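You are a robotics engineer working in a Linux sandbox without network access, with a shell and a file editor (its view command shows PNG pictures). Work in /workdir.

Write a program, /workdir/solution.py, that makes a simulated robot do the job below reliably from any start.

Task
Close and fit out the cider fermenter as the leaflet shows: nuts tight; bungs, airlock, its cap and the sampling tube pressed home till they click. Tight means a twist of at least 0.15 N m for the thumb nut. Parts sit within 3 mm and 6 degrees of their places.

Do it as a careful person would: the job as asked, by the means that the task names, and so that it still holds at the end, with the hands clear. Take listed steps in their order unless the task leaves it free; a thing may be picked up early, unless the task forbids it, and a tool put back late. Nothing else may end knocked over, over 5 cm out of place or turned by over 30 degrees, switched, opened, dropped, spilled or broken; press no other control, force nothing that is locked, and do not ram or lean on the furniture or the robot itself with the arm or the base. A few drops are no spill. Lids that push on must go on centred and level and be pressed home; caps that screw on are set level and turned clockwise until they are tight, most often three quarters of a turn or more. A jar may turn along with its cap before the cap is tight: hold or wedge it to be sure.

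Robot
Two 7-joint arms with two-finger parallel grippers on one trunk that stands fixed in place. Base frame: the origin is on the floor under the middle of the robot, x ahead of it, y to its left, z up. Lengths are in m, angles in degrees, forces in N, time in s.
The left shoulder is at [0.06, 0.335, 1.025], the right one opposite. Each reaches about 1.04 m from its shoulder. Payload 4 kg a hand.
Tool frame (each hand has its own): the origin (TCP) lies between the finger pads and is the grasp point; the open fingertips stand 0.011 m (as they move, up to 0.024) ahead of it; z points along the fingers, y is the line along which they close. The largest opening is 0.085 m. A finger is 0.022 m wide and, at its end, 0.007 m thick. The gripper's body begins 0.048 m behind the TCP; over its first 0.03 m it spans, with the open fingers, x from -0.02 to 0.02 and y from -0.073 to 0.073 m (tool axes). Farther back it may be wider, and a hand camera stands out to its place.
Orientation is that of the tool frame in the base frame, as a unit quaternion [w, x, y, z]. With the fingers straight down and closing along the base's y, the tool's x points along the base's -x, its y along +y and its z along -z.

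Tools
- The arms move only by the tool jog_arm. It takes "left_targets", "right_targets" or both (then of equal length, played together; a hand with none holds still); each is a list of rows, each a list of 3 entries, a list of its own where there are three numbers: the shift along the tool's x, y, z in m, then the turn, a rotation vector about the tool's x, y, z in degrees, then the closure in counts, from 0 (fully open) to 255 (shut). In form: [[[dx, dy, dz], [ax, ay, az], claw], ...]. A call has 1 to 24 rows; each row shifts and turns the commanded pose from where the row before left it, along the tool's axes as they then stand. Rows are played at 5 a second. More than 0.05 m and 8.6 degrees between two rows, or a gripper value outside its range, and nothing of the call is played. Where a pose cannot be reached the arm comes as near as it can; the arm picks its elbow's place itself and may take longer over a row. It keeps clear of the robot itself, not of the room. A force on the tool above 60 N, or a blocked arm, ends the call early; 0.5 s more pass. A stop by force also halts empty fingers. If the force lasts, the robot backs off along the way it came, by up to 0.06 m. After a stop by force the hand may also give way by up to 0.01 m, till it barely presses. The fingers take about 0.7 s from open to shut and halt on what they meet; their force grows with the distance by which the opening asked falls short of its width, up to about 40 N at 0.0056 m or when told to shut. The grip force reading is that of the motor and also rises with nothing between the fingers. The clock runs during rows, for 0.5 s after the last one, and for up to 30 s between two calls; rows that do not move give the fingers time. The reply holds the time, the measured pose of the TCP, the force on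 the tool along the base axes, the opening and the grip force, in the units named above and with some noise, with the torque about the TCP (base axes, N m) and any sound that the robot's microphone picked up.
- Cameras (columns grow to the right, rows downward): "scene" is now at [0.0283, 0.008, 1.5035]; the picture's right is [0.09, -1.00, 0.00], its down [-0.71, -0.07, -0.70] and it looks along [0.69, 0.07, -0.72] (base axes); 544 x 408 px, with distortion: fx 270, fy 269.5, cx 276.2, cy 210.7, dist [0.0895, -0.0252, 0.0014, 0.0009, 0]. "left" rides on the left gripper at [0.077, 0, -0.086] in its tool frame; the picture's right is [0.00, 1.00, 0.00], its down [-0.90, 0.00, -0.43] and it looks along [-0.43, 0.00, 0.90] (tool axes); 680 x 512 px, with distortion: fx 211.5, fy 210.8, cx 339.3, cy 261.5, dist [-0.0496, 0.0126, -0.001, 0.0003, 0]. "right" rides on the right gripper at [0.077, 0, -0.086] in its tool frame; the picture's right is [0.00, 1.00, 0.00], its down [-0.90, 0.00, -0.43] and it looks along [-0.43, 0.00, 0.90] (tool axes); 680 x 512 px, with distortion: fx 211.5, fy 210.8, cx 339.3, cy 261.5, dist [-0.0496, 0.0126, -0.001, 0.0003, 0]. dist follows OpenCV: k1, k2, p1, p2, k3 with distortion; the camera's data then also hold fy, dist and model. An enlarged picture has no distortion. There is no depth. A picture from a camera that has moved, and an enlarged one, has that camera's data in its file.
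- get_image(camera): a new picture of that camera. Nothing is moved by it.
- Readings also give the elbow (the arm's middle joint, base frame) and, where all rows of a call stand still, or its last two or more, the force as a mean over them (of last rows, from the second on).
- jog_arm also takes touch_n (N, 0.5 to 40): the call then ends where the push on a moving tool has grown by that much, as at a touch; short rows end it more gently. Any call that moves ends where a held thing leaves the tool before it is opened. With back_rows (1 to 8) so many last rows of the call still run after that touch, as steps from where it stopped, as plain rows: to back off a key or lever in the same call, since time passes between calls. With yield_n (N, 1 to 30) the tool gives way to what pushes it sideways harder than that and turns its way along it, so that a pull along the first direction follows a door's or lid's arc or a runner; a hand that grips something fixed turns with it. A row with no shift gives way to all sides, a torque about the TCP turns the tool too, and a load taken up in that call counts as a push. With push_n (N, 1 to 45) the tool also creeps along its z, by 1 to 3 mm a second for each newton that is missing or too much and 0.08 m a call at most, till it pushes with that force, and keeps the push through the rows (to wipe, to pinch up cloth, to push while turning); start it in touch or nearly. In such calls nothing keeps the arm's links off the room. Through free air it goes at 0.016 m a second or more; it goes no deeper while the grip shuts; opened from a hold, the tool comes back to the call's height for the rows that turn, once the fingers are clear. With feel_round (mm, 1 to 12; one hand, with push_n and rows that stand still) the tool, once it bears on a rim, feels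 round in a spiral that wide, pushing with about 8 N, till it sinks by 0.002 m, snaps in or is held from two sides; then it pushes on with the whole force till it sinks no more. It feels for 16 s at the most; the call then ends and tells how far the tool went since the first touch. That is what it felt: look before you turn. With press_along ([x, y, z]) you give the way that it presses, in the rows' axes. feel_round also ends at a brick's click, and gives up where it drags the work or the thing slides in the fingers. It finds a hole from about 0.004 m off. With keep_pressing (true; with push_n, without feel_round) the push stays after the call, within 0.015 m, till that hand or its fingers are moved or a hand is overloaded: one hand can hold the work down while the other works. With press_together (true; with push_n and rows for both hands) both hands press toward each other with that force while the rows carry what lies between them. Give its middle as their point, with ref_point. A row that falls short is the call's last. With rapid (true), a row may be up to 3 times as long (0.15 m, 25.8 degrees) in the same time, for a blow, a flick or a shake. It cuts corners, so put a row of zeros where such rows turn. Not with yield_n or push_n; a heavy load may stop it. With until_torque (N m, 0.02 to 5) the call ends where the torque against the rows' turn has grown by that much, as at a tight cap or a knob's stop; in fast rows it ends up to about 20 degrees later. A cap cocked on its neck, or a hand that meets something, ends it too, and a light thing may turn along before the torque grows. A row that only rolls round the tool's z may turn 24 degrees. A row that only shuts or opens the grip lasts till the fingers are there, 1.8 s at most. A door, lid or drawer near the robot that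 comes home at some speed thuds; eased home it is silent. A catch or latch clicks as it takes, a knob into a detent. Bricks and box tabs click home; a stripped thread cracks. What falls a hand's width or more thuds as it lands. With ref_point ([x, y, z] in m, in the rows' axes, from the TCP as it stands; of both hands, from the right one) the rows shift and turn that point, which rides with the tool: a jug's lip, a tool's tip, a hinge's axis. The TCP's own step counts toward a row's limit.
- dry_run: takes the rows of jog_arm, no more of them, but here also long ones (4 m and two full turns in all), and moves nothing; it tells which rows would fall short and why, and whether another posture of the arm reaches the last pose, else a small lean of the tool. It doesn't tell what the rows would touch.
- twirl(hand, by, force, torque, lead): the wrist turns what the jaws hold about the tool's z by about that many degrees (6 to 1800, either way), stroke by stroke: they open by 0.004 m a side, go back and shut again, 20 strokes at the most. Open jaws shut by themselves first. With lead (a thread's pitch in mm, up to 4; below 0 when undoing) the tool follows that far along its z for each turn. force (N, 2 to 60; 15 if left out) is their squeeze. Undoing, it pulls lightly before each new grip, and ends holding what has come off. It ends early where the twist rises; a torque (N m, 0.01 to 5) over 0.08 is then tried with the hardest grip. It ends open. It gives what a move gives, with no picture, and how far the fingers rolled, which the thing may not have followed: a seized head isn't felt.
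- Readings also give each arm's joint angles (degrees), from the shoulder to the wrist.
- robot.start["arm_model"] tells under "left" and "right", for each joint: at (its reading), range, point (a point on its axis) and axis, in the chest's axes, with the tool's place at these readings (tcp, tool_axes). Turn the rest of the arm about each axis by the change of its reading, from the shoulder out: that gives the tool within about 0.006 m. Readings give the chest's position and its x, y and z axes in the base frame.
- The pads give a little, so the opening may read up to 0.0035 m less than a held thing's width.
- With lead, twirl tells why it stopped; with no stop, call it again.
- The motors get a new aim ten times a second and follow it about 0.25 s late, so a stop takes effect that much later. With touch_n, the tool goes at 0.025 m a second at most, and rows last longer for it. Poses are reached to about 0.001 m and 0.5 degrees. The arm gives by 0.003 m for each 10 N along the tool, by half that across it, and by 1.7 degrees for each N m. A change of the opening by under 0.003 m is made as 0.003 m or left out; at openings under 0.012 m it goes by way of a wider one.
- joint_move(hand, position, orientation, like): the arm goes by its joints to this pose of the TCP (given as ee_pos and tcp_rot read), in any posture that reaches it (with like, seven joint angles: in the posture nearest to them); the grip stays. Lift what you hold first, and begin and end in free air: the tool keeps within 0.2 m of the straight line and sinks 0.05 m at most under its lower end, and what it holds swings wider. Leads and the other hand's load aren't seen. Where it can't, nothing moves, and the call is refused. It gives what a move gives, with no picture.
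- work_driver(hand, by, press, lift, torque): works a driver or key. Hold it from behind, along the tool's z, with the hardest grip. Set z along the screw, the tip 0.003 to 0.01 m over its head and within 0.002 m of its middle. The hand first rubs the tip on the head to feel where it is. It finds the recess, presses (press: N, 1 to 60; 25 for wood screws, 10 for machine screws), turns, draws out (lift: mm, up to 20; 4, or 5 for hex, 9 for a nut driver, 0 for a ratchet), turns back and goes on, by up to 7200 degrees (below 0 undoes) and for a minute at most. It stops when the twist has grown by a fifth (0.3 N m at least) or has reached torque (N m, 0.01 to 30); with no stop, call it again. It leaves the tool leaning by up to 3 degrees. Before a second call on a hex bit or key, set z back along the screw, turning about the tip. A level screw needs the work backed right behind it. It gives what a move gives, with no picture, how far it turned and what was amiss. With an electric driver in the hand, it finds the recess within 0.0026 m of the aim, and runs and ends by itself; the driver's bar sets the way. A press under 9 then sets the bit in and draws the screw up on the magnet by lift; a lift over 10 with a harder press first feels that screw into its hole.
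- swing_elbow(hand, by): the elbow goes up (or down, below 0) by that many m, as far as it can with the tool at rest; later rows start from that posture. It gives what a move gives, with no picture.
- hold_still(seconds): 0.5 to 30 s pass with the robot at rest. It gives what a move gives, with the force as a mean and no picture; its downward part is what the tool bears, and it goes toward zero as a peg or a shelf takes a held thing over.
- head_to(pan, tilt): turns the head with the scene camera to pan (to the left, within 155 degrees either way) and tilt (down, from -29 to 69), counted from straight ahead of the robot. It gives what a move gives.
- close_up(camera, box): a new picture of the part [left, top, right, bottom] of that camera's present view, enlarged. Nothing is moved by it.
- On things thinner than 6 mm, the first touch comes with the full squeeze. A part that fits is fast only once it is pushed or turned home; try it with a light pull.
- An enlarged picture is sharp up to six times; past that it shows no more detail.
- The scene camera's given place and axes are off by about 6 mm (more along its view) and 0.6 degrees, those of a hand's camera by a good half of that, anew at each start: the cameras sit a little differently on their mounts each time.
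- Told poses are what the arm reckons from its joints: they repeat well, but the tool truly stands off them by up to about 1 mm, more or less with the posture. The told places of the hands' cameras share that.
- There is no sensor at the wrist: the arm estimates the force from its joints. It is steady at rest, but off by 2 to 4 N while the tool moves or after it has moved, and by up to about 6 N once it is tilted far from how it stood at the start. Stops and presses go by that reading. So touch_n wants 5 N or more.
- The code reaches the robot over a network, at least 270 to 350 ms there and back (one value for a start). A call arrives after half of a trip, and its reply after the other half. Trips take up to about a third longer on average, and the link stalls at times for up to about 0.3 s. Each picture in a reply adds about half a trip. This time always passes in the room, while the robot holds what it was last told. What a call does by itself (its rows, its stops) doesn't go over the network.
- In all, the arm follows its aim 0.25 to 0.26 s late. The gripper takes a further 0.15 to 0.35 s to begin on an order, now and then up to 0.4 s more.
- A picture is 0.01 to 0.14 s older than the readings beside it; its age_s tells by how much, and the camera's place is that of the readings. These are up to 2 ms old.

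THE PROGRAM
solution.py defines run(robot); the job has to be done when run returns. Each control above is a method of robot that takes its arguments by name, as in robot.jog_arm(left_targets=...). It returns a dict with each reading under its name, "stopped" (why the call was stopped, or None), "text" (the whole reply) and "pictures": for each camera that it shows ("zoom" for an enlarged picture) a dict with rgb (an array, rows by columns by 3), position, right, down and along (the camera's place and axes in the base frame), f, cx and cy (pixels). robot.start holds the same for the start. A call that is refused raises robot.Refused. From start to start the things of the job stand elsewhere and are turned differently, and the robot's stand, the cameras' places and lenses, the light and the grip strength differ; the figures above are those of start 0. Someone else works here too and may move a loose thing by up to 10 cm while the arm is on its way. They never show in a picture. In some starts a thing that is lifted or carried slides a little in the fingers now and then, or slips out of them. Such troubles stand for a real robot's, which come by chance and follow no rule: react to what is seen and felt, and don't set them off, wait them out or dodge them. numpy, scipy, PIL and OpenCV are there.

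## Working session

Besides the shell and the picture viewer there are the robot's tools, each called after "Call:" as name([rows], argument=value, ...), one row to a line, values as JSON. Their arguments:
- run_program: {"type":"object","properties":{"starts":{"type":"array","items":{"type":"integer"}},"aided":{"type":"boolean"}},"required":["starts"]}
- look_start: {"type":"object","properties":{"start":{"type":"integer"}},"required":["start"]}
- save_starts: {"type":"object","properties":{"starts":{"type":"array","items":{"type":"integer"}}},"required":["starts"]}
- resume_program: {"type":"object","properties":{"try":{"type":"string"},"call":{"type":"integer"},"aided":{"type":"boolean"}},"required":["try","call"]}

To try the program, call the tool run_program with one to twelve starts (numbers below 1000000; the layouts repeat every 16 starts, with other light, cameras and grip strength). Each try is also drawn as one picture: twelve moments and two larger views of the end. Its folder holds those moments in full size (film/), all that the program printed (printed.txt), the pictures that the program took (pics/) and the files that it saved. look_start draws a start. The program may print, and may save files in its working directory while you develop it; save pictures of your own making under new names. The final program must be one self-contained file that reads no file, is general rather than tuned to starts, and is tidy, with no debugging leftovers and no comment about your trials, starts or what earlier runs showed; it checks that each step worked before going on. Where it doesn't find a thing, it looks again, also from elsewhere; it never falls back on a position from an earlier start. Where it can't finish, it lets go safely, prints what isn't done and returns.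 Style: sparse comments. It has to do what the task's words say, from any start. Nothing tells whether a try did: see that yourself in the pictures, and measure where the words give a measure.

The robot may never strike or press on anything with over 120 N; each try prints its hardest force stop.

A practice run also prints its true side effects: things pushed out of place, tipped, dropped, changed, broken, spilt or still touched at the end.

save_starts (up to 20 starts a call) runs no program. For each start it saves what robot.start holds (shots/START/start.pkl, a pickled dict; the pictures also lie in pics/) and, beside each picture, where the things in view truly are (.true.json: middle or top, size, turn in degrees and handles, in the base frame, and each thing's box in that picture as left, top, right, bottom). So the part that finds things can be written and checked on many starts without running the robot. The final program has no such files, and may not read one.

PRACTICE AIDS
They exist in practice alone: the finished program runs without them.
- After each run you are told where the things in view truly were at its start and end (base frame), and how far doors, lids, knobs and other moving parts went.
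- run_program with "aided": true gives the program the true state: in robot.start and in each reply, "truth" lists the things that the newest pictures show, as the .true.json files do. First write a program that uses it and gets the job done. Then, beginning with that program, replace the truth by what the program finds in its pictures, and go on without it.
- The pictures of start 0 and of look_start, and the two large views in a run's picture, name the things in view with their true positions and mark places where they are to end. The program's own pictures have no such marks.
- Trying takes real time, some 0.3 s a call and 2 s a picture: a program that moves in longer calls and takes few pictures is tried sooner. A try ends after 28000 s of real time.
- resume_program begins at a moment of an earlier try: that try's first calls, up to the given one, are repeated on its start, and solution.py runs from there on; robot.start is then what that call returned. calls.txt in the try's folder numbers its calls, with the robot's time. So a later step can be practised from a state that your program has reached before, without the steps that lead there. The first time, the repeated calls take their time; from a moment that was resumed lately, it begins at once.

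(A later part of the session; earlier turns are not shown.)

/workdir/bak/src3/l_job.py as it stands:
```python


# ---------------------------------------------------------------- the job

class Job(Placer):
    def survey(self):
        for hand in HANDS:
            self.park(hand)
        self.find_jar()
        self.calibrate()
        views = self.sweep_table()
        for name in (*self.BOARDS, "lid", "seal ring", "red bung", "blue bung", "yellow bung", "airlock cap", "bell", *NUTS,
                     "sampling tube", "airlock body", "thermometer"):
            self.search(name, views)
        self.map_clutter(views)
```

```bash
cd /workdir && cat src/i_eyes.py
```

```text
# ---------------------------------------------------------------- knowing where things are

class Eyes(Mover):
    """Keeps track of the things on the table."""

    BOARDS = ("lid board", "airlock board")

    def __init__(self, robot):
        super().__init__(robot)
        self.shapes, self.fitted = make_shapes(), []
        self.posts = {name: Shape(*self.shapes[name].pieces[1:]) for name in self.BOARDS}
        self.table = 0.74

    def floor(self, P, margin=0.002):
        """The height of the table or of a board under these points."""
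        level = np.full(P.shape[:-1], self.table)
        for name in self.BOARDS:
            if name in self.things:
                level[np.all(np.abs(apply(inv(self.things[name].T), P)[..., :2]) < BOARD_HALF + margin, -1)] = self.table + BOARD
        return level

    def supports(self, name):
        def on_table(P):
            return (P[:, 0] > 0.47) & (P[:, 0] < 1.05) & (np.abs(P[:, 1]) < 0.7)

        if name in (*self.BOARDS, "jar"):
            return [(self.table, on_table)]
        if name == "lid":
            return [(self.table + level, on_table) for level in ([LID_LEVEL] if name in self.fitted else [0.022, 0.005])]
        found = [(self.table, lambda P: on_table(P) & (self.floor(P, -0.015) == self.table)),
                 (self.table + BOARD, lambda P: self.floor(P, 0.015) > self.table)]
        jar = self.things["jar"].T[:3, 3]
        top = LID_LEVEL + LID_PLATE + 0.003 if "lid" in self.fitted else SEAT
        return found + [(self.table + top, lambda P: norm((P - jar)[:, :2]) < 0.09)] * (name not in self.BOARDS and bool(self.fitted))

    def screen(self, views, *without):
        """Tells the views what may hide the things that are looked for."""
        others = [(self.posts.get(name, t.shape), t.T) for name, t in self.things.items() if name not in without]
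        for view in views:
            view.screens = view.hands + others

    def showing(self, views, shape, T, count=4):
        """The views that show most of a shape at that pose."""
        points = apply(T, shape.skin(0.004))
        points = points[::len(points) // 40 + 1]
        shares = np.array([view.shows(points).mean() for view in views])
        return [views[k] for k in np.argsort(-shares, kind="stable")[:count] if shares[k] > 0.25]

    def try_pose(self, name, T, views, reach=0.006, upright=False):
        shape = self.shapes[name]
        views = self.showing(views, shape, T, 4 if shape.round else 6)
        if not views:
            return None
        T = home_in(shape, T, views, reach, not upright)
        ties = doubt(0.005, 1 if upright else 15, 0.1, T[:3, :3]) if shape.round else doubt(0.005, 2 if name == "lid" else 0.1, 3)
        fit = Fit(shape, T, views, ties, reaches=(2, 1.5, 1, 0.7))
        if name in ("bell", "airlock cap") and mouth_sign(views, shape, fit.T) < 0:
            fit = Fit(shape, fit.T @ pose(rot([1, 0, 0], 180.0), UP * shape.height), views, ties, reaches=(1, 0.7))
        scores = np.array([np.hstack(agreement(view, shape, fit.T[None], 0.002, True)[1:]) for view in views])
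        fit.colour = scores[:, 0].sum() / max(scores[:, 1].sum(), 0.3)
        fit.merit = fit.share * colour_factor(fit.colour) * (0.85 if len(views) == 1 else 1) * (1.04 if upright else 1)
        return fit

    def is_free(self, name, fit):
        """A find has to rest on something, and be no other thing."""
        points = apply(fit.T, fit.shape.skin(0.004))
        if not -0.012 < points[:, 2].min() - self.table < (0.2 if self.fitted else 0.03):
            return False
        place = apply(fit.T, fit.shape.main.middle)
        return all(norm(apply(t.T, t.shape.main.middle) - place) > 0.6 * min(t.shape.main.radius, fit.shape.main.radius) + 0.003
                   for other, t in self.things.items() if other not in (name, *self.BOARDS) and t.shape.round == fit.shape.round)

    def search(self, name, views):
        """Looks for a thing all over these views and notes it down if it is there."""
        shape, supports, best = self.shapes[name], self.supports(name), None
        self.things.pop(name, None)
        self.screen(views)
        places = [(self.showing(views, shape, pose(p=spot - shape.main.middle), 3), spot) for spot in spots(views, shape, supports, 8 if shape.round else 3)]
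        places = [(len(near) / (len(near) + 1), guesses(near, shape, spot, supports)) for near, spot in places if near]
        for _, found in sorted(places, key=lambda p: -p[0] * max((merit for merit, _ in p[1]), default=0))[:4]:
            poses = distinct(shape, found, 3)
            if name in self.BOARDS:
                poses = [T @ pose(rot(UP, a)) for T in poses[:1] for a in (0, 90, 180, 270)]
            fits = [self.try_pose(name, T, views) for T in poses]
            if shape.round:
                standing = [f for f in found if abs(f[1][2, 2]) > 0.999 and f[0] > 0.6 * max(merit for merit, _ in found)]
                fits += [self.try_pose(name, T, views, 0.004, True) for T in distinct(shape, standing, 2)]
            fits = [f for f in fits if f and f.merit > 0.33 and self.is_free(name, f)]
            if fits:
                top = max(f.merit for f in fits)
                fit = max((f for f in fits if f.merit > 0.75 * top), key=lambda f: (f.merit - 0.25) * np.mean(f.lengths))
                best = fit if best is None or fit.merit > best.merit else best
            if best and best.merit > 0.58:
                break
        if best:
            self.things[name] = Thing(name, shape, best.T)
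        return best

    def map_clutter(self, views):
        """Notes where things lie that are no part of the job: low ones such as a cloth, and upright sheets."""
        self.screen(views)
        cell, images = 0.006, []
        for view in views:
            free = ~view.covered([(s, T) for s, T in view.screens if s.solid])
            known = np.max([view.like(colour) for colour in ("wood", "board", "orange")], 0)
            width = int(0.012 / view.pixel(view.on_level(view.size / 2, self.table))) | 1
            strange = cv2.blur((1 - known) * free, (width, width)) > 0.35
            paper = view.patches(ndimage.binary_opening(free & (view.like("white") > 0.5), iterations=2), self.table, 0.005)
            images.append(255 * np.dstack([strange & free, paper & free, free]).astype(np.uint8))
        clouds = [np.zeros((0, 3))]
        for k, rise in enumerate(np.arange(0.004, 0.056, 0.008)):
            strange, paper, seen = np.moveaxis(sum(v.laid_flat(image, self.table + rise, cell) for v, image in zip(views, images)), -1, 0)
            labels, count = ndimage.label(ndimage.binary_opening((seen > 1) & (strange > 0.7 * seen), iterations=2))
            for mask in (labels == n + 1 for n in range(count)):
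                sheet = paper[mask].sum() > 0.3 * seen[mask].sum()
                if mask.sum() * cell ** 2 > 0.003 and not (sheet and k):
                    mask = ndimage.binary_dilation(ndimage.binary_fill_holes(mask))
                    if rise < 0.05:
                        mask &= ~ndimage.binary_erosion(mask, iterations=1 if sheet else 3)
                    xy = MAP_CORNER + np.argwhere(mask) * cell
                    xy = xy[(xy[:, 0] > 0.56) & (np.abs(xy[:, 1]) < 0.62)]
                    clouds += [np.column_stack([xy, np.full(len(xy), self.table + z)]) for z in (np.arange(0.005, 0.36, 0.015) if sheet else [rise])]
        self.clutter = np.vstack(clouds)

    def rough_jars(self, view):
        """Likely poses of the jar in one wide view."""
        shape, hues = self.shapes["jar"], view.hues()
        bright = hues[hues[..., 2] > np.percentile(hues[..., 2], 40)]
        warmth = bright[:, 0] + bright[:, 1]
        view.white = self.whites[view.camera] = np.median(bright[warmth < np.percentile(warmth, 4)], 0)
        levels = [(self.table + dz, lambda P: (P[:, 0] > 0.45) & (P[:, 0] < 1.0)) for dz in (0, -0.04, 0.04)]
        found = [guesses([view], shape, spot, levels) for spot in spots([view], shape, levels[:1], 8)]
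        found = sorted(found, key=lambda some: -max((merit for merit, _ in some), default=0))[:3]
        poses = [home_in(shape, T, [view], 0.008) for some in found for T in distinct(shape, some, 2)]
        fits = [Fit(shape, T, [view], doubt(0.02, 0.7, 5), (6, 4, 3, 2), slack=10, search=0.015) for T in poses]
        return [view.T @ inv(fit.poses[0]) @ fit.T for fit in sorted(fits, key=lambda f: -f.share)[:2]]

    def find_jar(self):
        shape = self.shapes["jar"]
        tries = (("scene", 0.0), ("scene", 0.25), ("scene", -0.25), ("left", 0.1), ("right", -0.1))
        wide = (view for camera, y in tries for view in self.pictures([camera], [0.7, y, self.table + SEAT], 0.25))
        roughs = ((view.camera, T) for view in wide for T in self.rough_jars(view))
        for rough, close in ((T, view) for camera, T in roughs for view in self.pictures([camera], apply(T, UP * SEAT), 0.12)):
            starts = [rough @ pose(rot(UP, a)) for a in (0, -4, 4, -8, 8, 90, 180, 270)]
            fit = max((Fit(shape, T, [close], doubt(0.02, 0.7, 5), (4, 3, 2, 1.2, 0.7), slack=10, search=0.02) for T in starts),
                      key=lambda f: f.share)
            if fit.share > 0.5 * self.strictness ** 0.5:
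                place = apply(close.T @ inv(fit.poses[0]) @ fit.T, UP * SEAT) - UP * SEAT
                self.things["jar"] = Thing("jar", shape, pose(rot(UP, azimuth(fit.T[:3, 0])), place))
                self.table = place[2]
                return
        raise Trouble("the jar was not found")

    def calibrate(self):
        """Finds the jar, the table and the seats of the hands' cameras from several views of the jar's top."""
        jar, views = self.things["jar"], []
        top, turns, slants = apply(jar.T, UP * SEAT), np.array([0, 20, -20, 0, 40, 40]), np.array([0, 0, 0, 12, 12, 25])
        for hand in HANDS:
            for towards, slant, distance in ((10, 35, 0.27), (0, 5, 0.24), (-70, 35, 0.3)):
                lines = sight((towards - turns) * SIDE[hand], slant + slants)
                with suppress(NoWay):
                    self.look(hand, top, lines, [distance, distance + 0.04], 0.09, np.abs(turns) / 20 + slants / 6)
                    views.append(self.picture(hand, top, 0.1))
            if not any(view.camera == hand for view in views):
                raise Trouble(f"the {hand} hand gets no view of the jar")
        return self.seat_cameras(views)

    def seat_cameras(self, views):
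        jar = self.things["jar"]
        for reach in (0.025, 0.012, 0.006):
            tries = [(dict(self.mounts), jar.T @ pose(rot(UP, a))) for a in (0, -3.5, 3.5)]
            tries = [(Fit(jar.shape, T, views, doubt(0.015, 0.05, 3), (4, 3, 2, 1.5, 1, 0.7, 0.5, 0.5), mounts=mounts, search=reach), mounts)
                     for mounts, T in tries]
            fit, mounts = max(tries, key=lambda t: t[0].share)
            jar.T = fit.T
            if min(fit.shares) > 0.6:
                break
        if np.median(fit.shares) < 0.45:
            raise Trouble("the hands' cameras do not make out the jar")
        self.mounts, self.table = mounts, fit.T[2, 3]
        seat = apply(jar.T, 0.055 * heading(np.arange(0, 360, 10.0)) + UP * SEAT)
        for hand in HANDS:
            self.whites[hand] = np.median([sample(v.hues(), v.project(seat)[None])[0] for v in fit.keep().views if v.camera == hand], (0, 1))
        return fit

    def sweep(self, x, y, radius=0.19, turn=0, height=0.01):
        """Two views of a patch of the table, from either side."""
        centre, views = np.array([x, y, self.table + height]), []
        hand = self.free_hand(centre)
        sides = sorted((-65 + turn, 65 + turn), key=lambda a: -sight(a, 25) @ (centre - self.tool(hand)[:3, 3]))
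        for towards in sides:
            lines = sight(towards + np.array([0, -25, 25, 0]), np.array([25, 25, 25, 35]))
            with suppress(NoWay):
                self.look(hand, centre, lines, [2.1 * radius, 2.4 * radius], radius, np.array([0, 0.3, 0.3, 0.3]))
                views.append(self.picture(hand, centre, radius))
        return views

    def sweep_table(self, turn=0):
        patches = ((0.62, 0.14), (0.85, 0.14), (0.82, 0.42), (0.62, 0.44))
        return [view for side in (-1, 1) for x, y in patches for view in self.sweep(x, y * side, turn=turn)]

    def watch(self, hand, thing, slants, distances, spread, unlike=(), target=None):
        """A view of a thing from where little hides it, and from another side than some earlier views."""
        target = thing.middle if target is None else target
        towards, slant = (a.ravel() for a in np.meshgrid(np.arange(0, 360, 20.0), slants))
        lines, other, faults = sight(towards, slant), OTHER[hand], []
        screens = [(self.posts.get(t.name, t.shape), t.T) for t in self.things.values()
                   if t.name != thing.name and norm(t.middle - target) < t.shape.radius + 0.15]
        screens += [(Gripper(self.gap(other)), self.tool(other))] * bool(self.held[other])
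        for line in lines:
            eye = target - distances[0] * line
            P = apply(thing.T, thing.shape.sketch(apply(inv(thing.T), eye))[0][::2])
            hidden = np.any([shape.hides(apply(inv(T), P), apply(inv(T), eye)) for shape, T in screens] + [P[:, 0] < 0], 0)
            alike = max((abs(line @ unit(target - view.eye)) for view in unlike), default=0)
            against_trunk = angle(line * (1, 1, 0), -target * (1, 1, 0)) < 40 and target[0] < 0.65
            faults.append(3 * np.average(hidden, weights=(norm(P - target) + 0.01) ** -2) + 12 * max(alike - 0.5, 0) ** 2 + 2 * against_trunk)
        self.look(hand, target, lines, distances, spread, faults + self.dice.uniform(0, 0.2 + 3 * (1 - self.strictness), len(lines)))
        return self.picture(hand, target, spread)

    def free_hand(self, place):
        hand = "left" if place[1] > 0.02 else "right"
        return OTHER[hand] if self.held[hand] else hand

    def refresh(self, views, *without):
        """Makes sure that the loose things in these views are still where they were."""
        for name, thing in list(self.things.items()):
            if name not in (*without, *self.BOARDS, "jar", *self.fitted) and norm(thing.middle - views[0].on_level(views[0].size / 2, self.table)) < 0.3:
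                self.screen(views, name)
                near = [v for v in views if v.shows(thing.points[::20]).mean() > 0.6]
                fit = self.try_pose(name, thing.T, near, 0.003, abs(thing.T[2, 2]) > 0.999) if near else None
                if fit and fit.merit < 0.2:
                    self.find(name, thing.middle)

    def find(self, name, last=None):
        """Looks for a thing round its last place, and then all over the table."""
        if last is not None:
            for turn in (0, 40):
                views = self.sweep(*np.clip(last[:2], (0.58, -0.46), (0.88, 0.46)), 0.16, turn)
                if views and self.search(name, views):
                    return
        for turn in (30, -30):
            if self.search(name, self.sweep_table(turn)):
                return
        raise Trouble(f"the {name} was not found")

    def follow_jar(self):
        """Finds the jar anew, with all that is on it."""
        name = "lid" if "lid" in self.fitted else "jar"
        for hand in HANDS:
            self.park(hand)
        for turn in (0, 40):
            views = self.sweep(*self.things["jar"].T[:2, 3], 0.17, turn, SEAT)
            group = {n: self.things.pop(n) for n in ("jar", *self.fitted)}
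            fit = self.search(name, views)
            self.things.update(group)
            if fit and fit.merit > 0.45:
                before = group[name].T
                move = pose(rot(UP, azimuth(fit.T[:3, 0])), [*fit.T[:2, 3], before[2, 3]]) @ inv(before)
                for thing in group.values():
                    thing.T = move @ thing.T
                return
        raise JarLost("the jar was not found again")

    def locate(self, name):
        """Takes a close look at a thing from two sides."""
        for _ in range(3):
            if name not in self.things:
                self.find(name)
            thing, views = self.things[name], []
            spread = thing.shape.radius + 0.035
            near = max(0.17, 2 * spread)
            for _ in range(2):
                views.append(self.watch(self.free_hand(thing.middle), thing, (20, 35, 50), [near, near + 0.04, near + 0.09], spread, views))
            self.screen(views, name)
            before = self.try_pose(name, thing.T, views, 0.004, abs(thing.T[2, 2]) > 0.999)
            fit = self.search(name, views)
            rival = fit.merit * (1.02 if norm(self.things[name].middle - thing.middle) < 0.015 else 0.7) if fit else 0
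            if before and before.merit > max(0.36, rival):
                fit, self.things[name] = before, Thing(name, thing.shape, before.T)
            if fit is None:
                self.find(name, thing.middle)
            elif norm(self.things[name].middle - thing.middle) < 0.025:
                self.refresh(views, name)
                return fit
        raise Trouble(f"the {name} could not be made out")
```

```bash
cd /workdir && cat src/j_hands.py
```

```text
# ---------------------------------------------------------------- taking things

class Hands(Eyes):
    """Takes parts from where they lie and passes them from hand to hand."""

    def __init__(self, robot):
        super().__init__(robot)
        self.fittings, self.widths = make_fittings(), {}

    def home(self, name):
        fitting = self.fittings[name]
        return self.things[fitting.parent].T @ fitting.at

    def final_grips(self, name):
        """The grips by which a part can be put in its place, and their faults."""
        fitting = self.fittings[name]
        grips = Grips.on_bands(self.shapes[name], fitting.bands)
        grips = grips.only(grips.lowest() > fitting.keep)
        grips.cost += (angle(grips.G[:, :3, 2], -UP) / fitting.lean) ** 2
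        return grips

    def at_home(self, hand, name, grips):
        thing, lift = Thing(name, self.shapes[name], shifted(self.home(name), UP * max(self.fittings[name].drop, 0.001))), UP * (self.fittings[name].entry + 0.03)
        return Site(self, hand, grips, thing, lift, lambda P: self.table, (name,))

    def at_rest(self, hand, name, grips):
        thing = self.things[name]
        sunk = np.clip((thing.points[:, 2] - self.floor(thing.points, 0)).min(), -0.002, 0.002)
        return Site(self, hand, grips, thing, UP * (self.rise(name) + 0.02), lambda P: self.floor(P) + sunk, (name,))

    def rise(self, name):
        """How far a thing has to go straight up before it is free of what it stands in."""
        thing, others = self.things[name], self.obstacles(name)
        points = thing.points
        near = others[cKDTree(points[:, :2]).query(others[:, :2], distance_upper_bound=0.004)[0] < 1]
        near = near[near[:, 2] < points[:, 2].max()]
        return np.clip(near[:, 2].max(initial=0) - points[:, 2].min(), 0.004, 0.1) + 0.01

    def meeting(self, giver, name, G, width, offers):
        """How the other hand can take over a part held by the grip G: cost, grip, width, the part's pose, both postures."""
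        taker, (grips, ranks) = OTHER[giver], offers
        cloud, found = apply(G, Gripper(width).skin()), []
        for cost, k, _ in ranks:
            hand, others = Gripper(grips.width[k] + 2 * PLAY, tip=fingertip(grips.width[k])), SPINS @ grips.G[k]
            tight = [hand.tightness(apply(inv(B), cloud), 1.2) for B in others]
            found += [(cost + tight[s], others[s], grips.width[k]) for s in np.argsort(tight)[:2] if tight[s] < np.inf]
        best = (np.inf,)
        for cost, B, span in sorted(found, key=lambda f: f[0])[:6]:
            places = self.dice.uniform([0.56, -0.3, 0.12], [0.72, 0.3, 0.36], (1500, 3)) + UP * self.table
            T = pose(Rotation.random(len(places), random_state=self.dice).as_matrix(), places) @ inv(G)
            T = T[((T @ G)[:, 1, 2] * SIDE[giver] < 0.2) & ((T @ B)[:, 1, 2] * SIDE[taker] < 0.2)]
            (giving, a), (taking, b) = self.arms[giver].solve(T @ G), self.arms[taker].solve(T @ B)
            costs = cost + a + b + 3 * ((T @ G)[:, 2, 3] - self.table)
            rooms = {hand: self.room_for(hand, without=(name,), alone=True) for hand in HANDS}
            for k in np.argsort(costs)[:60]:
                if costs[k] < best[0]:
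                    (P, r), (Q, s) = self.balls(giver, giving[k, None], fingers=False), self.balls(taker, taking[k, None], fingers=False)
                    room = min(rooms[giver](giving[k, None], 0.05), rooms[taker](taking[k, None], 0.05))
                    ends = apply(T[k], self.shapes[name].skin(0.004))
                    if room > 0.035 and (cdist(P[0], Q[0]) - r[:, None] - s).min() > 0.012 and cdist(ends[::9], self.obstacles(name)[::9]).min() > 0.035:
                        best = (costs[k], B, span, T[k], giving[k], taking[k])
        return best

    def offers(self, hand, name):
        grips = self.final_grips(name)
        return grips, ranked(grips, [self.at_home(hand, name, grips)], tries=14, patience=14)

    def choose(self, name):
        """Cost, hand, grip, width and posture for taking a part, and whether it then has to change hands."""
        fitting, options = self.fittings[name], [(np.inf,)]
        grips = self.final_grips(name)
        for hand in HANDS:
            for cost, k, (rest, _) in ranked(grips, [self.at_rest(hand, name, grips), self.at_home(hand, name, grips)])[:1]:
                options.append((cost, hand, inv(self.things[name].T) @ rest[1], grips.width[k], rest[2], False))
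        if min(o[0] for o in options) > 7 and self.shapes[name].round:
            grips = Grips.on_bands(self.shapes[name], fitting.bands + fitting.spares)
            for hand in HANDS:
                ranks = ranked(grips, [self.at_rest(hand, name, grips)], tries=40, patience=40)
                offers, passed = ranks and self.offers(OTHER[hand], name), 0
                for cost, k, (rest,) in ranks:
                    G = inv(self.things[name].T) @ rest[1]
                    more = self.meeting(hand, name, G, grips.width[k], offers)[0]
                    options.append((cost + 0.6 * more + 2, hand, G, grips.width[k], rest[2], True))
                    passed += more < np.inf
                    if passed > 1:
                        break
        return min(options, key=lambda o: o[0])

    def choose_any(self, name):
        """The like for a part that is only to be put down elsewhere."""
        fitting, shape, options = self.fittings[name], self.shapes[name], [(np.inf,)]
        grips = Grips.on_bands(shape, fitting.bands + fitting.spares)
        if shape.height > 0.05:
            grips.cost += np.maximum(np.abs(angle(grips.G[:, :3, 2], -UP) - 75) / 10 - 2, 0) ** 2
        for hand in HANDS:
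            for cost, k, (rest,) in ranked(grips, [self.at_rest(hand, name, grips)])[:1]:
                options.append((cost, hand, inv(self.things[name].T) @ rest[1], grips.width[k], rest[2], False))
        return min(options, key=lambda o: o[0])

    def stand_off(self, hand, poses, joints):
        """Travels to the first of these poses at which the arm has room, or else to the roomiest."""
        poses = np.array([self.arms[hand].within_reach(T) for T in poses])
        postures, cost = self.arms[hand].solve(poses, joints)
        room = self.room_for(hand, True)(postures)
        room[np.isinf(cost) | (np.abs(postures - joints).max(1) > 60)] = -1
        k = np.argmax(np.minimum(room, 0.018))
        if room[k] < -0.01:
            raise Trouble(f"the {hand} hand has no room to start from")
        self.travel(hand, poses[k], postures[k])

    def behind(self, hand, T, by):
        return self.arms[hand].within_reach(backed(T, by), min(by / 5, 0.015))

    def close_in(self, hand, thing, G, width, joints):
        """Brings the fingers to a pose on a thing, under the hand's own camera."""
        name, shape = thing.name, thing.shape
        self.open_to(hand, width + 2 * PLAY)
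        self.stand_off(hand, np.array([backed(thing.T @ G, d) for d in (0.06, 0.08, 0.11, 0.14)]), joints)
        for back in (0.045, 0.03):
            self.settle(hand, self.behind(hand, thing.T @ G, back))
            view = self.picture(hand, thing.points)
            self.screen([view], name)
            tilt = 0.5 if abs(thing.T[2, 2]) > 0.999 else 2
            ties = doubt((0.002, 0.002, 0.0006), 1)
            ties[3:, 3:] = doubt(1, tilt, 0.1 if shape.round else 1.5, thing.T[:3, :3])[3:, 3:]
            fits = [Fit(shape, shifted(thing.T, shift), [view], ties, slack=0.2) for shift in (0, best_shift(view, shape, thing.T, 0.004))]
            fit = max(fits, key=lambda f: f.share)
            if fit.share < 0.3 or agreement(view, shape, fit.T[None], 0.002, True)[1] < 0.1:
                self.draw_back(hand, 0.03)
                raise Trouble(f"the {name} is not where it was")
            moved, thing.T = norm(apply(fit.T, G[:3, 3]) - apply(thing.T, G[:3, 3])), fit.T
            if moved < 0.002:
                break
        self.settle(hand, self.behind(hand, thing.T @ G, 0.025))
        self.slide(hand, thing.T @ G, step=0.003, touch_n=7)
        if norm(self.tool(hand)[:3, 3] - apply(thing.T, G[:3, 3])) > 0.003:
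            self.draw_back(hand, 0.05)
            raise Trouble(f"the fingers met something on their way to the {name}")

    def seize(self, hand, thing, G, width, joints):
        self.tried.append(thing.T @ G)
        self.close_in(hand, thing, G, width, joints)
        self.open_to(hand, 0)
        self.held[hand], self.widths[hand] = Thing(thing.name, thing.shape, inv(G)), width
        if not self.holding(hand):
            self.let_go(hand)
            raise Trouble(f"the fingers missed the {thing.name}")
        self.tried.pop()

    def holding(self, hand):
        return max(0.6 * self.widths[hand] - 0.002, 0.0008) < self.gap(hand) < self.widths[hand] + 0.003

    def let_go(self, hand, back=0.06):
        """Opens the fingers a little and draws them back the way they point."""
        self.open_to(hand, max(self.widths[hand], self.gap(hand)) + 2 * PLAY)
        self.held[hand] = None
        self.draw_back(hand, back)

    def draw_back(self, hand, by):
        self.slide(hand, *[self.behind(hand, self.tool(hand), share * by) for share in (0.4, 1)], step=0.015)

    def lift_out(self, hand, rise):
        """Lifts the load straight up, and then on by the roomiest way."""
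        first = shifted(self.tool(hand), UP * rise)
        ways = np.vstack([UP, *[-sight(np.arange(0, 360, 45.0), np.full(8, slant)) for slant in (30, 60)]])
        poses = shifted(np.tile(first, (len(ways), 4, 1, 1)), ways[:, None] * np.linspace(0.015, 0.06, 4)[:, None])
        joints, cost = self.arms[hand].solve(poses, self.joints(hand))
        room = np.where(np.isinf(cost), -0.05, self.room_for(hand)(joints)).reshape(-1, 4)
        best = np.argmax(np.minimum(room, 0.025) @ (4, 3, 2, 2) + 0.02 * ways[:, 2])
        reply = self.slide(hand, first, step=0.008)
        return reply if reply["stopped"] else self.slide(hand, poses[best, -1], step=0.015)

    def check_load(self, hand):
        if not self.holding(hand):
            raise Trouble(f"the {self.held[hand].name} slipped out of the fingers")

    def take(self, name, plan):
        _, hand, G, width, joints, passing = plan
        rise = self.rise(name)
        self.seize(hand, self.things[name], G, width, joints)
        del self.things[name]
        self.lift_out(hand, rise)
        self.check_load(hand)
        return self.pass_over(hand) if passing else hand

    def fetch(self, name):
        """Takes a part from where it lies; returns the hand that then holds it fit for its place.

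        A part that lies awkwardly is first put down anew, and a neighbour in the way is put aside."""
        for limit in (8, 12, 30):
            self.locate(name)
            plan = self.choose(name)
            if plan[0] < limit:
                return self.take(name, plan)
            moved, shift = name, self.choose_any(name)
            if shift[0] > 8:
                moved = self.blocker(name, plan[0])
                if moved:
                    self.locate(moved)
                    shift = self.choose_any(moved)
            if moved and shift[0] < 12:
                self.put_down(self.take(moved, shift))
            elif plan[0] < np.inf:
                return self.take(name, plan)
            else:
                break
        raise Trouble(f"no grip on the {name} is free and in reach")

    def blocker(self, name, cost):
        """A loose neighbour without which the part would be easier to take."""
        apart = {n: norm(t.middle - self.things[name].middle) for n, t in self.things.items() if n in self.fittings and n not in (name, *self.fitted)}
        for other in sorted((n for n in apart if apart[n] < 0.16), key=apart.get)[:3]:
            thing = self.things.pop(other)
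            helps = self.choose(name)[0] < cost - 3
            self.things[other] = thing
            if helps:
                return other

    def put_down(self, hand):
        """Lays the load on a free spot: upright if it can stand so, and else with its top towards the arm."""
        load, arm, count = self.held[hand], self.arms[hand], 6000
        shape, tips = load.shape, [90] if load.shape.height > 0.05 else [0, 90, 180] if load.shape.round and not load.shape.hollow else [0]
        tips = self.dice.choice(tips, count).astype(float)
        R = rot(UP, self.dice.uniform(0, 360, count)) @ rot([0, 1, 0], tips) @ rot(UP, self.dice.uniform(0, 360, count))
        T = pose(R, self.dice.uniform([0.58, -0.55, 0], [0.82, 0.55, 0], (count, 3)) - R @ shape.middle)
        T = T[angle((T @ inv(load.T))[:, :3, 2], -UP) < 55]
        points, tips = apply(T, shape.skin(0.004)[::len(shape.skin(0.004)) // 60 + 1]), angle(T[:, :3, 2], UP)
        floor, cloud = self.floor(points, 0.02).max(1), self.obstacles(load.name)
        T[:, 2, 3] += floor - points[..., 2].min(1)
        apart = cKDTree(cloud[cloud[:, 2] > self.floor(cloud) + 0.003, :2]).query(points[..., :2])[0].min(1)
        tools = T @ inv(load.T)
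        joints, cost = arm.solve(shifted(tools, UP * 0.05))
        cost += arm.solve(tools)[1] + 3 * np.maximum(1 - apart / 0.1, 0) + (angle(tools[:, :3, 2], -UP) / 40) ** 2
        cost += tips / 60 + np.sin(np.radians(tips)) * angle(T[:, :3, 2], arm.shoulder - T[:, :3, 3]) / 45
        low = apply(tools, Gripper(self.widths[hand] + 2 * PLAY).corners.reshape(-1, 3))[..., 2].min(1) - floor
        cost[(floor > self.floor(points, -0.02).min(1)) | (apart < 0.03) | (low < -0.006)] = np.inf
        cost += 200 * np.maximum(0.001 - low, 0)
        ranks = np.argsort(cost)[:min(np.isfinite(cost).sum(), 100)]
        ranks = ranks[self.room_for(hand, True)(joints[ranks]) > 0.02] if len(ranks) else ranks
        if not len(ranks):
            raise Trouble(f"there is no place to put the {load.name} down")
        self.travel(hand, shifted(tools[ranks[0]], UP * 0.05), joints[ranks[0]])
        self.check_load(hand)
        self.slide(hand, shifted(tools[ranks[0]], UP * 0.02), step=0.01)
        self.slide(hand, shifted(tools[ranks[0]], UP * -0.002), step=0.002, touch_n=6)
        self.release(hand)

    def release(self, hand, back=0.05):
        """Leaves the load where it is."""
        load = self.held[hand]
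        self.things[load.name] = Thing(load.name, load.shape, self.tool(hand) @ load.T)
        if back:
            self.let_go(hand, back)
        self.held[hand], self.claims[hand] = None, []

    def pass_over(self, giver):
        taker, load = OTHER[giver], self.held[giver]
        plan = self.meeting(giver, load.name, inv(load.T), self.widths[giver], self.offers(taker, load.name))
        if plan[0] == np.inf:
            raise Trouble(f"the {load.name} cannot change hands")
        _, B, width, T, giving, taking = plan
        self.travel(giver, T @ inv(load.T), giving)
        self.check_load(giver)
        self.open_to(taker, MAX_GAP)
        thing, views = Thing(load.name, load.shape, self.tool(giver) @ load.T), []
        for _ in range(2):
            views.append(self.watch(taker, thing, (30, 60, 90), [0.2, 0.25], load.shape.radius + 0.02, views))
        thing.T = self.gauge(giver, views + self.pictures([giver], thing.points)).T
        self.seize(taker, thing, B, width, taking)
        self.let_go(giver, 0.07)
        self.check_load(taker)
        return taker

    def gauge(self, hand, views, shift=0.0, known=False):
        """Finds how the load sits in the fingers; the hand may have moved a little since a view was taken."""
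        load, tool, views = self.held[hand], self.tool(hand), [copy.copy(view) for view in views]
        first = shifted(tool @ load.T, shift)
        for view in views:
            moved = tool @ inv(view.hands[HANDS.index(hand)][1])
            view.T, view.hands = moved @ view.T, [(shape, moved @ T) for shape, T in view.hands]
        self.screen(views, load.name)
        ties = doubt((0.002, 0.0008, 0.002), np.array([1.5, 8, 2]), None, tool[:3, :3])

        def fitted(T, ties):
            return Fit(load.shape, T, views, ties, (2, 1.2, 0.7, 0.5, 0.4, 0.4), slack=0.3, count=250)

        def merit(fit):
            moved = norm(apply(fit.T @ inv(first), pivot) - pivot) / (0.012 if known else 0.025)
            return (fit.share_from(pivot) + 0.3 * fit.least) * np.exp(-moved ** 2)

        def best():
            return max(fits, key=merit)

        def poor():
            return best().share < 0.45 or best().least < 0.25

        fits, pivot = [fitted(first, ties * (12 if known else 1))], apply(tool, 0.008 * UP)
        if not known or poor():
            fits.append(fitted(home_in(load.shape, first, views, 0.003), ties))
            fits += [fitted(shifted(best().T, d * unit(pivot - views[0].eye)), ties) for d in (-0.0025, 0.0025)]
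        if poor():
            swung = [turned(first, rot(tool[:3, 1], a), pivot) for a in (0.0, -12.0, 12.0, -25.0, 25.0)]
            fits += [fitted(home_in(load.shape, T, views, 0.007), ties) for T in swung]
            fits += [fitted(shifted(first, d * tool[:3, 2]), ties) for d in (-0.008, -0.005, 0.005)]
        if not known and load.shape.height > 0.05:
            T, axes = best().T, heading(np.arange(0, 360, 60.0))
            fits += [fitted(turned(T, rot(T[:3, :3] @ axis, a), pivot), ties) for a in (2.0, 4.0) for axis in axes]
        fit = best()
        if fit.share < 0.3:
            raise Trouble(f"the {load.name} could not be made out in the fingers")
        load.T = inv(tool) @ fit.T
        return fit
```

```bash
cd /workdir && cat src/k_place.py src/l_job.py
```

```text
# ---------------------------------------------------------------- putting things in their places

NUT_TORQUE = 0.25


class Placer(Hands):
    """Lines a held part up with its place, under both hands' cameras, and puts it in."""

    def register(self, views, *without):
        """Lines the views up with the jar and what is on it."""
        names = [n for n in ("jar", *self.fitted) if n not in without]
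        first = self.things["jar"].T
        group = Group([(self.shapes[n], inv(first) @ self.things[n].T) for n in names])
        self.screen(views, *names)
        for view in views:
            view.screens += [(load.shape, view.hands[HANDS.index(hand)][1] @ load.T) for hand, load in self.held.items() if load]
        fit = Fit(group, first, views, doubt((0.001, 0.001, 0.0002), 0.03, 0.5), slack=3, count=400)
        if fit.share < 0.45:
            loose = doubt((0.02, 0.02, 0.0002), 0.03, 5)
            fits = [Fit(group, first @ pose(rot(UP, a)), views, loose, (5, 3, 2, 1.2, 0.7, 0.5), 3, search=0.015, count=400) for a in (0, -5, 5)]
            fit = max([fit] + [f for f in fits if f.share > fit.share + 0.1], key=lambda f: f.share)
        if fit.share < 0.3:
            raise JarLost("the jar could not be made out")
        fit.shifts = [T[:3, 3] - view.eye for T, view in zip(fit.poses, views)]
        for name in ("jar", *self.fitted):
            self.things[name].T = fit.T @ inv(first) @ self.things[name].T
        return fit.keep()

    def find_studs(self, views):
        """The lid has some play on the jar, so the studs are looked at on their own."""
        jar, lid = self.things["jar"], self.things["lid"]
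        for view in views:
            view.screens = view.screens + [(lid.shape, lid.T)]
        fit = Fit(self.shapes["studs"], jar.T, views, doubt((0.0004, 0.0004, 0.0001), 0.01, 0.4), (1.2, 0.8, 0.5), 0.05, count=500)
        if fit.share > 0.35:
            jar.T = fit.T

    def aim(self, hand, height):
        """The tool pose that puts the load so high above its place."""
        load = self.held[hand]
        now, goal = self.aims[hand] @ load.T, shifted(self.home(load.name), UP * height)
        if load.shape.round:
            goal[:3, :3] = align(now[:3, 2], goal[:3, 2]) @ now[:3, :3]
        return goal @ inv(load.T)

    def offset(self, name):
        """How far a part is beside its place and above it, and how much it is tilted or turned."""
        hand = next((h for h in HANDS if self.held[h] and self.held[h].name == name), None)
        off = inv(self.home(name)) @ (self.tool(hand) @ self.held[hand].T if hand else self.things[name].T)
        return norm(off[:2, 3]), off[2, 3], angle(off[:3, 2], UP) if self.shapes[name].round else np.degrees(norm(rotvec(off[:3, :3])))

    def height(self, hand):
        return self.offset(self.held[hand].name)[1]

    def is_in(self, name):
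        """Whether a part is in its place as far as it goes without pressing or screwing."""
        fitting, (aside, above, tilt) = self.fittings[name], self.offset(name)
        depth = fitting.rest + 0.35 * (fitting.entry - fitting.rest) if fitting.rest else fitting.drop + 0.002
        return above < depth and aside < 0.002 + 0.05 * fitting.entry and tilt < 6

    def way_home(self, hand):
        """Cost, tool pose and posture that put the load in its place as it is held."""
        load = self.held[hand]
        grips = Grips(inv(load.T)[None], np.array([self.widths[hand]]), np.zeros(1), np.zeros(1, int))
        return self.at_home(hand, load.name, grips).best(0, 0.5)

    def bring(self, hand):
        """Carries the load to just above its place."""
        load = self.held[hand]
        cost, tool, joints = self.way_home(hand)
        if cost == np.inf:
            raise Trouble(f"the {load.name} cannot be put in as it is held")
        over = shifted(tool, UP * (self.fittings[load.name].entry + 0.012))
        starts = np.array([shifted(backed(over, b), UP * h) for b, h in ((0, 0.03), (0.02, 0.02), (0.03, 0.04), (0.05, 0.06))])
        self.claims[hand] = list(self.arms[hand].solve(np.array([tool, over, backed(tool, 0.05)]), joints)[0])
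        self.make_way(OTHER[hand])
        self.stand_off(hand, starts, joints)
        self.check_load(hand)
        self.settle(hand, over)

    def make_way(self, hand):
        if self.room_for(hand)(self.joints(hand)[None])[0] < self.MARGIN:
            claims, self.claims[OTHER[hand]] = self.claims[OTHER[hand]], []
            self.park(hand)
            self.claims[OTHER[hand]] = claims

    def sights(self, name, height):
        """The middle and the size of what has to be seen of a part at that height above its place."""
        shape, home = self.shapes[name], self.home(name)
        points = np.vstack([apply(shifted(home, UP * height), shape.skin(0.004)), apply(home, UP * self.fittings[name].entry)])
        middle = (points.min(0) + points.max(0)) / 2
        return middle, max(norm(points - middle).max() + 0.015, 0.04)

    def measure(self, hand, views, known=True, older=()):
        """Finds the load and its place in the same views; returns how far its foot was off and how unsure that still is."""
        self.check_load(hand)
        load, before, place = self.held[hand], self.held[hand].T, self.register(views)
        if load.name in NUTS:
            self.find_studs(views)
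        fit = self.gauge(hand, [*views, *older], 0 if known else place.shifts[0], known)
        lever = np.hstack([np.eye(3), np.cross(fit.T[:3, :3] @ -load.shape.middle, np.eye(3))])[:2]
        unsure = np.sqrt(np.linalg.eigvalsh(lever @ fit.spread @ lever.T).max())
        change = inv(before) @ load.T
        self.note(load.name, place, fit, change, views, unsure)
        return norm(change[:2, 3]) + 0.02 * norm(rotvec(change[:3, :3])), unsure

    def line_up(self, hand, used):
        """Looks at the load and its place, from other sides than those used before, till the one hangs right above the other."""
        load, watcher = self.held[hand], OTHER[hand]
        entry = self.fittings[load.name].entry
        target, spread = self.sights(load.name, entry + 0.01)
        near, older, move = max(0.17, 2.1 * spread), [], True
        self.open_to(watcher, MAX_GAP)
        for turn in range(5):
            views = self.pictures([hand], target, spread)
            if move:
                thing, unlike = Thing(load.name, load.shape, self.tool(hand) @ load.T), older or views + used
                views.append(self.watch(watcher, thing, (45, 58, 70, 80), [near, near + 0.05, near + 0.11], spread, unlike, target))
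            else:
                views.append(self.picture(watcher, target, spread))
            change, unsure = self.measure(hand, views, not move, older)
            self.settle(hand, self.aim(hand, entry + 0.005))
            move = turn == 1 and (unsure > 0.0004 or entry > 0.05 or bool(used))
            if move:
                older = views[-1:]
            elif turn and change < 0.0007:
                break
        return older + views[-1:]

    def glance(self, hand):
        with suppress(Trouble):
            self.measure(hand, self.pictures((hand, OTHER[hand]), *self.sights(self.held[hand].name, self.height(hand))))
        self.check_load(hand)

    def lower(self, hand, feel):
        """Lowers the load till it is in its place; where it bears on an edge it may give way to the side, or feel round."""
        fitting = self.fittings[self.held[hand].name]
        for _ in range(3):
            before = self.height(hand)
            self.slide(hand, self.aim(hand, fitting.drop or -0.002), step=0.0015, touch_n=6)
            self.check_load(hand)
            if self.height(hand) < fitting.drop + fitting.rest + 0.001:
                return
            if self.height(hand) > before - 0.001:
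                break
        self.bear_down(hand, 8, **{"feel_round": 4} if feel else {"yield_n": 1})
        self.bear_down(hand, 1.5, yield_n=2)

    def enter(self, hand):
        """Puts the load into its place as far as it goes without force."""
        name, used = self.held[hand].name, []
        for attempt in range(3):
            used = self.line_up(hand, used)
            self.lower(hand, attempt > 0)
            self.glance(hand)
            print("   entered", name, np.round(np.array(self.offset(name)) * (1000, 1000, 1), 1))
            if self.is_in(name):
                return
            self.draw_out(hand)
        raise Trouble(f"the {name} does not go in")

    def draw_out(self, hand):
        rise = self.fittings[self.held[hand].name].entry + 0.012 - self.height(hand)
        self.slide(hand, shifted(self.aims[hand], UP * max(rise, 0)), step=0.005)

    def bear_down(self, hand, push, rows=10, **options):
        along = self.tool(hand)[:3, :3].T @ -UP
        return self.play(hand, self.still(hand, rows), push_n=push, press_along=along.tolist(), **options)

    def press(self, hand, room):
        """Pushes straight down, harder and harder, till something clicks or the tool has gone that far."""
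        start = self.tool(hand)[2, 3]
        for push in (10, 15, 20, 25, 30, 35, 40, 45, 45):
            reply = self.bear_down(hand, push, yield_n=2)
            print("   press", push, self.force(hand), round((start - self.tool(hand)[2, 3]) * 1000, 1), round(room * 1000, 1), tail(reply))
            if self.clicked or reply["stopped"] or start - self.tool(hand)[2, 3] > room:
                break
        self.bear_down(hand, 1.5, 14, yield_n=2)

    def thumb(self, name):
        """Presses a part home with the fingertips."""
        thing, (level, gap) = self.things[name], self.fittings[name].pressed
        tilts = np.array([0, 5, -5, 10, -10, 15, -15, 20, -20, 27, -27, 35, -35.0])
        R = np.array([tool_axes(0.0, tilt) for tilt in tilts])
        edges = np.column_stack([-min(gap, 0.011) * np.sign(R[:, 2, 0].round(3)), 0 * tilts, 0 * tilts + fingertip(gap)])
        G = pose(R, UP * (level + 0.005) - np.einsum("kij,kj->ki", R, edges))
        grips = Grips(G, np.full(len(G), gap - 2 * PLAY), (tilts / 15) ** 2, np.arange(len(G)))
        options = [(cost, hand, site[1], site[2]) for hand in HANDS
                   for cost, _, (site,) in ranked(grips, [Site(self, hand, grips, thing, UP * 0.02, self.floor, (name,))])]
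        if not options:
            raise Trouble(f"the {name} cannot be reached to press it")
        _, hand, tool, joints = min(options, key=lambda o: o[0])
        self.close_in(hand, thing, inv(thing.T) @ tool, gap - 2 * PLAY, joints)
        self.slide(hand, shifted(self.aims[hand], UP * -0.01), step=0.0015, touch_n=6)
        self.press(hand, self.offset(name)[1] + 0.006)
        self.slide(hand, shifted(self.aims[hand], UP * 0.012), step=0.01)
        self.draw_back(hand, 0.04)

    def upright_grips(self, name):
        """Hand, pose and posture to hold a nut on its stud as upright as the arms reach."""
        place, found = self.things[name].T[:3, 3] + UP * (0.005 + fingertip(0.027)), []
        for hand in HANDS:
            arm = self.arms[hand]
            for lean in range(9):
                R = tool_axes(azimuth(place - arm.shoulder), float(lean)) @ rot(UP, np.arange(-90, 91, 30.0))
                joints, cost = arm.solve(pose(R, place))
                if arm.slack(backed(pose(R[0], place), 0.03)) > 0.004:
                    found.append((cost.min() + lean / 2, hand, pose(R[cost.argmin()], place), joints[cost.argmin()]))
        if min((f[0] for f in found), default=np.inf) == np.inf:
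            raise Trouble(f"the {name} is out of reach")
        return min(found, key=lambda f: f[0])[1:]

    def screw(self, hand, name):
        """Turns a nut that sits on its stud till it is tight."""
        if hand is None or angle(self.tool(hand)[:3, 2], -UP) > 6:
            if hand:
                self.release(hand)
            hand, tool, joints = self.upright_grips(name)
            self.seize(hand, self.things[name], inv(self.things[name].T) @ tool, 0.027, joints)
        self.release(hand, 0)
        self.claims[hand] = [self.joints(hand) * (1, 1, 1, 1, 1, 1, 0) + (0, 0, 0, 0, 0, 0, q) for q in range(-150, 151, 60)]
        self.make_way(OTHER[hand])
        rolled, top = 0, self.tool(hand)[2, 3] - self.offset(name)[1]
        while rolled < 3600:
            reply = self.call("twirl", hand=hand, by=1800, force=20, torque=NUT_TORQUE, lead=1.0)
            self.aims[hand] = self.tool(hand)
            print("   twirl", tail(reply), round((self.tool(hand)[2, 3] - top) * 1000, 1), round(angle(self.tool(hand)[:3, 2], -UP), 1))
            rolled += max(abs(reply.get("fingers rolled", 600)), 400)
            if "stopped" in reply["text"]:
                break
        self.claims[hand] = []
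        self.let_go(hand, 0.035)
        return "rose to the torque" in reply["text"]

    def inspect(self, name, views):
        """Looks how a part sits in its place; tells whether it was seen there."""
        shape = self.shapes[name]
        self.register(views, name)
        self.screen(views, name)
        home, ties = self.home(name), doubt(0.003, 3, 0.1 if shape.round else 1)
        starts = [shifted(home, UP * z) for z in (0, 0.003, 0.007)] + [self.things[name].T] * (name in self.things)
        fit = max((Fit(shape, T, views, ties, (2, 1.2, 0.7, 0.5, 0.4), slack=0.3, count=250) for T in starts), key=lambda f: f.share)
        colour = np.sum([np.hstack(agreement(view, shape, fit.T[None], 0.002, True)[1:]) for view in views], 0)
        self.things[name] = Thing(name, shape, fit.T)
        print("   inspect", name, [v.n for v in views], np.round(fit.shares, 2), np.round(colour, 2), np.round(np.array(self.offset(name)) * (1000, 1000, 1), 1))
        self.note(name, None, fit, np.eye(4), views, 0)
        return fit.share > 0.35 and colour[0] > 0.3 * colour[1]

    def fits(self, name, leeway):
        return bool(np.all(np.abs(self.offset(name)) < np.array([0.002, 0.002, 4]) * leeway))

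    def is_home(self, name):
        """Checks a part's seat from where the hands are and, if that leaves doubt, from two sides."""
        shape, home = self.shapes[name], self.home(name)
        target = apply(home, UP * (shape.height + self.fittings[name].entry) / 2)
        spread = max(min(shape.radius, 0.1) + 0.02, 0.04)
        for careful in (False, True):
            views = [] if careful else self.pictures(HANDS, target, spread)
            near = max(0.17, 2.1 * spread)
            while len(views) < 1 + careful:
                views.append(self.watch(self.free_hand(target), Thing(name, shape, home), (45, 57, 68), [near, near + 0.06], spread, views, target))
            try:
                seen = self.inspect(name, views)
            except JarLost:
                if careful:
                    raise
                continue
            if seen and self.fits(name, 1.25 if careful else 1):
                return True
        if not seen:
            self.things.pop(name, None)
            self.find(name, target)
        return False


# ---------------------------------------------------------------- the job

class Job(Placer):
    """Goes through the leaflet's steps, and tries a step again where it fails."""

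    ATTEMPTS = 6

    def survey(self):
        for hand in HANDS:
            self.park(hand)
        self.find_jar()
        self.calibrate()
        views = self.sweep_table()
        for name in (*self.BOARDS, "lid", "seal ring", "red bung", "blue bung", "yellow bung", "airlock cap", "bell", *NUTS,
                     "sampling tube", "airlock body", "thermometer"):
            self.search(name, views)
        self.map_clutter(views)
        for name in self.BOARDS:
            if name not in self.things:
                self.find(name)

    def share_out_nuts(self):
        """Gives each stud the nut that gets there more easily."""
        if all(name in self.things for name in NUTS):
            costs = []
            for _ in range(2):
                costs.append(sum(min(self.choose(name)[0], 20) for name in NUTS))
                self.swap_nuts()
            if costs[1] < costs[0]:
                self.swap_nuts()

    def swap_nuts(self):
        first, second = (self.things[name] for name in NUTS)
        first.T, second.T = second.T, first.T

    def holder(self):
        return next((hand for hand in HANDS if self.held[hand]), None)

    def install(self, name):
        fitting, hand = self.fittings[name], self.holder()
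        if not ((hand or name in self.things) and self.is_in(name) and (hand or fitting.rest)):
            hand = hand or self.fetch(name)
            if self.way_home(hand)[0] == np.inf:
                hand = self.pass_over(hand)
            print(name, hand, self.gap(hand), "lean", round(angle(self.tool(hand)[:3, 2], -UP)), self.state["time"])
            self.bring(hand)
            self.clicked = False
            self.enter(hand)
        if name in NUTS:
            if not self.screw(hand, name):
                self.is_home(name)
                raise Trouble(f"the {name} did not get tight")
        elif hand:
            if fitting.pressed and not self.clicked:
                self.press(hand, self.height(hand) + 0.004)
            self.release(hand)
        if fitting.pressed and not self.clicked:
            self.is_home(name)
            if self.is_in(name):
                self.thumb(name)
        if not self.is_home(name):
            raise Trouble(f"the {name} does not sit in its place")
        if fitting.pressed and not self.clicked:
            if self.strictness > 0.85:
                raise Trouble(f"the {name} has not clicked")
            self.doubts.append(f"the {name} sits in its place, but no click was heard")
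        off = inv(self.home(name)) @ self.things[name].T
        self.things[name].T = self.home(name) @ (pose(rot(UP, azimuth(off[:3, 0])), off[:3, 3] * (1, 1, 0)) if name == "lid" else np.eye(4))
        self.fitted.append(name)
        self.clicked, self.tried = False, []

    def recover(self, name, afresh):
        """Gets the hands clear after a step went wrong, and finds out what became of their load."""
        for hand in HANDS:
            self.aims[hand], self.claims[hand] = self.tool(hand), []
        self.call("hold_still", seconds=1.0)
        lost = {}
        for hand in HANDS:
            load = self.held[hand]
            if load and (not self.holding(hand) or self.held[OTHER[hand]] and self.holding(OTHER[hand])):
                lost[load.name] = apply(self.tool(hand) @ load.T, load.shape.middle)
                self.let_go(hand, 0.04)
        hand = self.holder()
        if hand and not (self.held[hand].name == name and self.is_in(name)):
            if self.held[hand].name == name and self.offset(name)[0] < 0.02:
                self.draw_out(hand)
            if afresh or self.held[hand].name != name:
                self.put_down(hand)
        if not hand and not lost and name in self.things and self.offset(name)[0] < 0.01:
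            self.is_home(name)
        for part, place in lost.items() if not hand else ():
            if part == name and norm((place - self.home(name)[:3, 3])[:2]) < 0.03:
                self.is_home(name)
            else:
                self.find(part, place)

    def persist(self, step, *parts):
        last = None
        for attempt in range(self.ATTEMPTS):
            self.strictness = 1 - 0.1 * attempt
            try:
                if attempt:
                    with suppress(Trouble):
                        self.recover(*parts or [None], attempt % 2 == 0)
                if isinstance(last, JarLost) and not (self.holder() and self.is_in(self.held[self.holder()].name)):
                    with suppress(Trouble):
                        self.follow_jar()
                return step(*parts)
            except (Trouble, ArithmeticError, LookupError, ValueError) as trouble:
                print(f"Trouble: {trouble}.")
                self.oops(trouble)
                last = trouble
        raise Trouble("it failed too often")

    def review(self):
        """Looks the finished work over, and mends what a later step has disturbed."""
        top, views = apply(self.things["lid"].T, UP * 0.04), []
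        for hand in HANDS:
            with suppress(Trouble):
                views.append(self.watch(hand, self.things["lid"], (45, 57), [0.24, 0.3], 0.11, views, top))
        for name in (*NUTS, *[c + " bung" for c in PORTS], "airlock cap", "thermometer", "sampling tube"):
            home = False
            with suppress(Trouble):
                home = views and self.inspect(name, views) and self.fits(name, 1.25) or self.is_home(name)
            if home:
                self.things[name].T = self.home(name)
            else:
                self.fitted.remove(name)
                self.persist(self.install, name)

    def wind_up(self):
        with suppress(Trouble):
            if self.holder():
                self.recover(None, True)
        for hand in HANDS:
            with suppress(Trouble):
                self.park(hand)

    def work(self):
        self.doubts = []
        try:
            self.persist(self.survey)
            for name in self.fittings:
                if name == NUTS[0]:
                    self.share_out_nuts()
                self.persist(self.install, name)
            self.review()
        except Trouble as trouble:
            print(f"Giving up: {trouble}.")
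        self.wind_up()
        left = [name for name in self.fittings if name not in self.fitted]
        print("Not done: " + ", ".join(left) + "." if left else "The fermenter is closed and fitted out.", *self.doubts, sep="\n")
```

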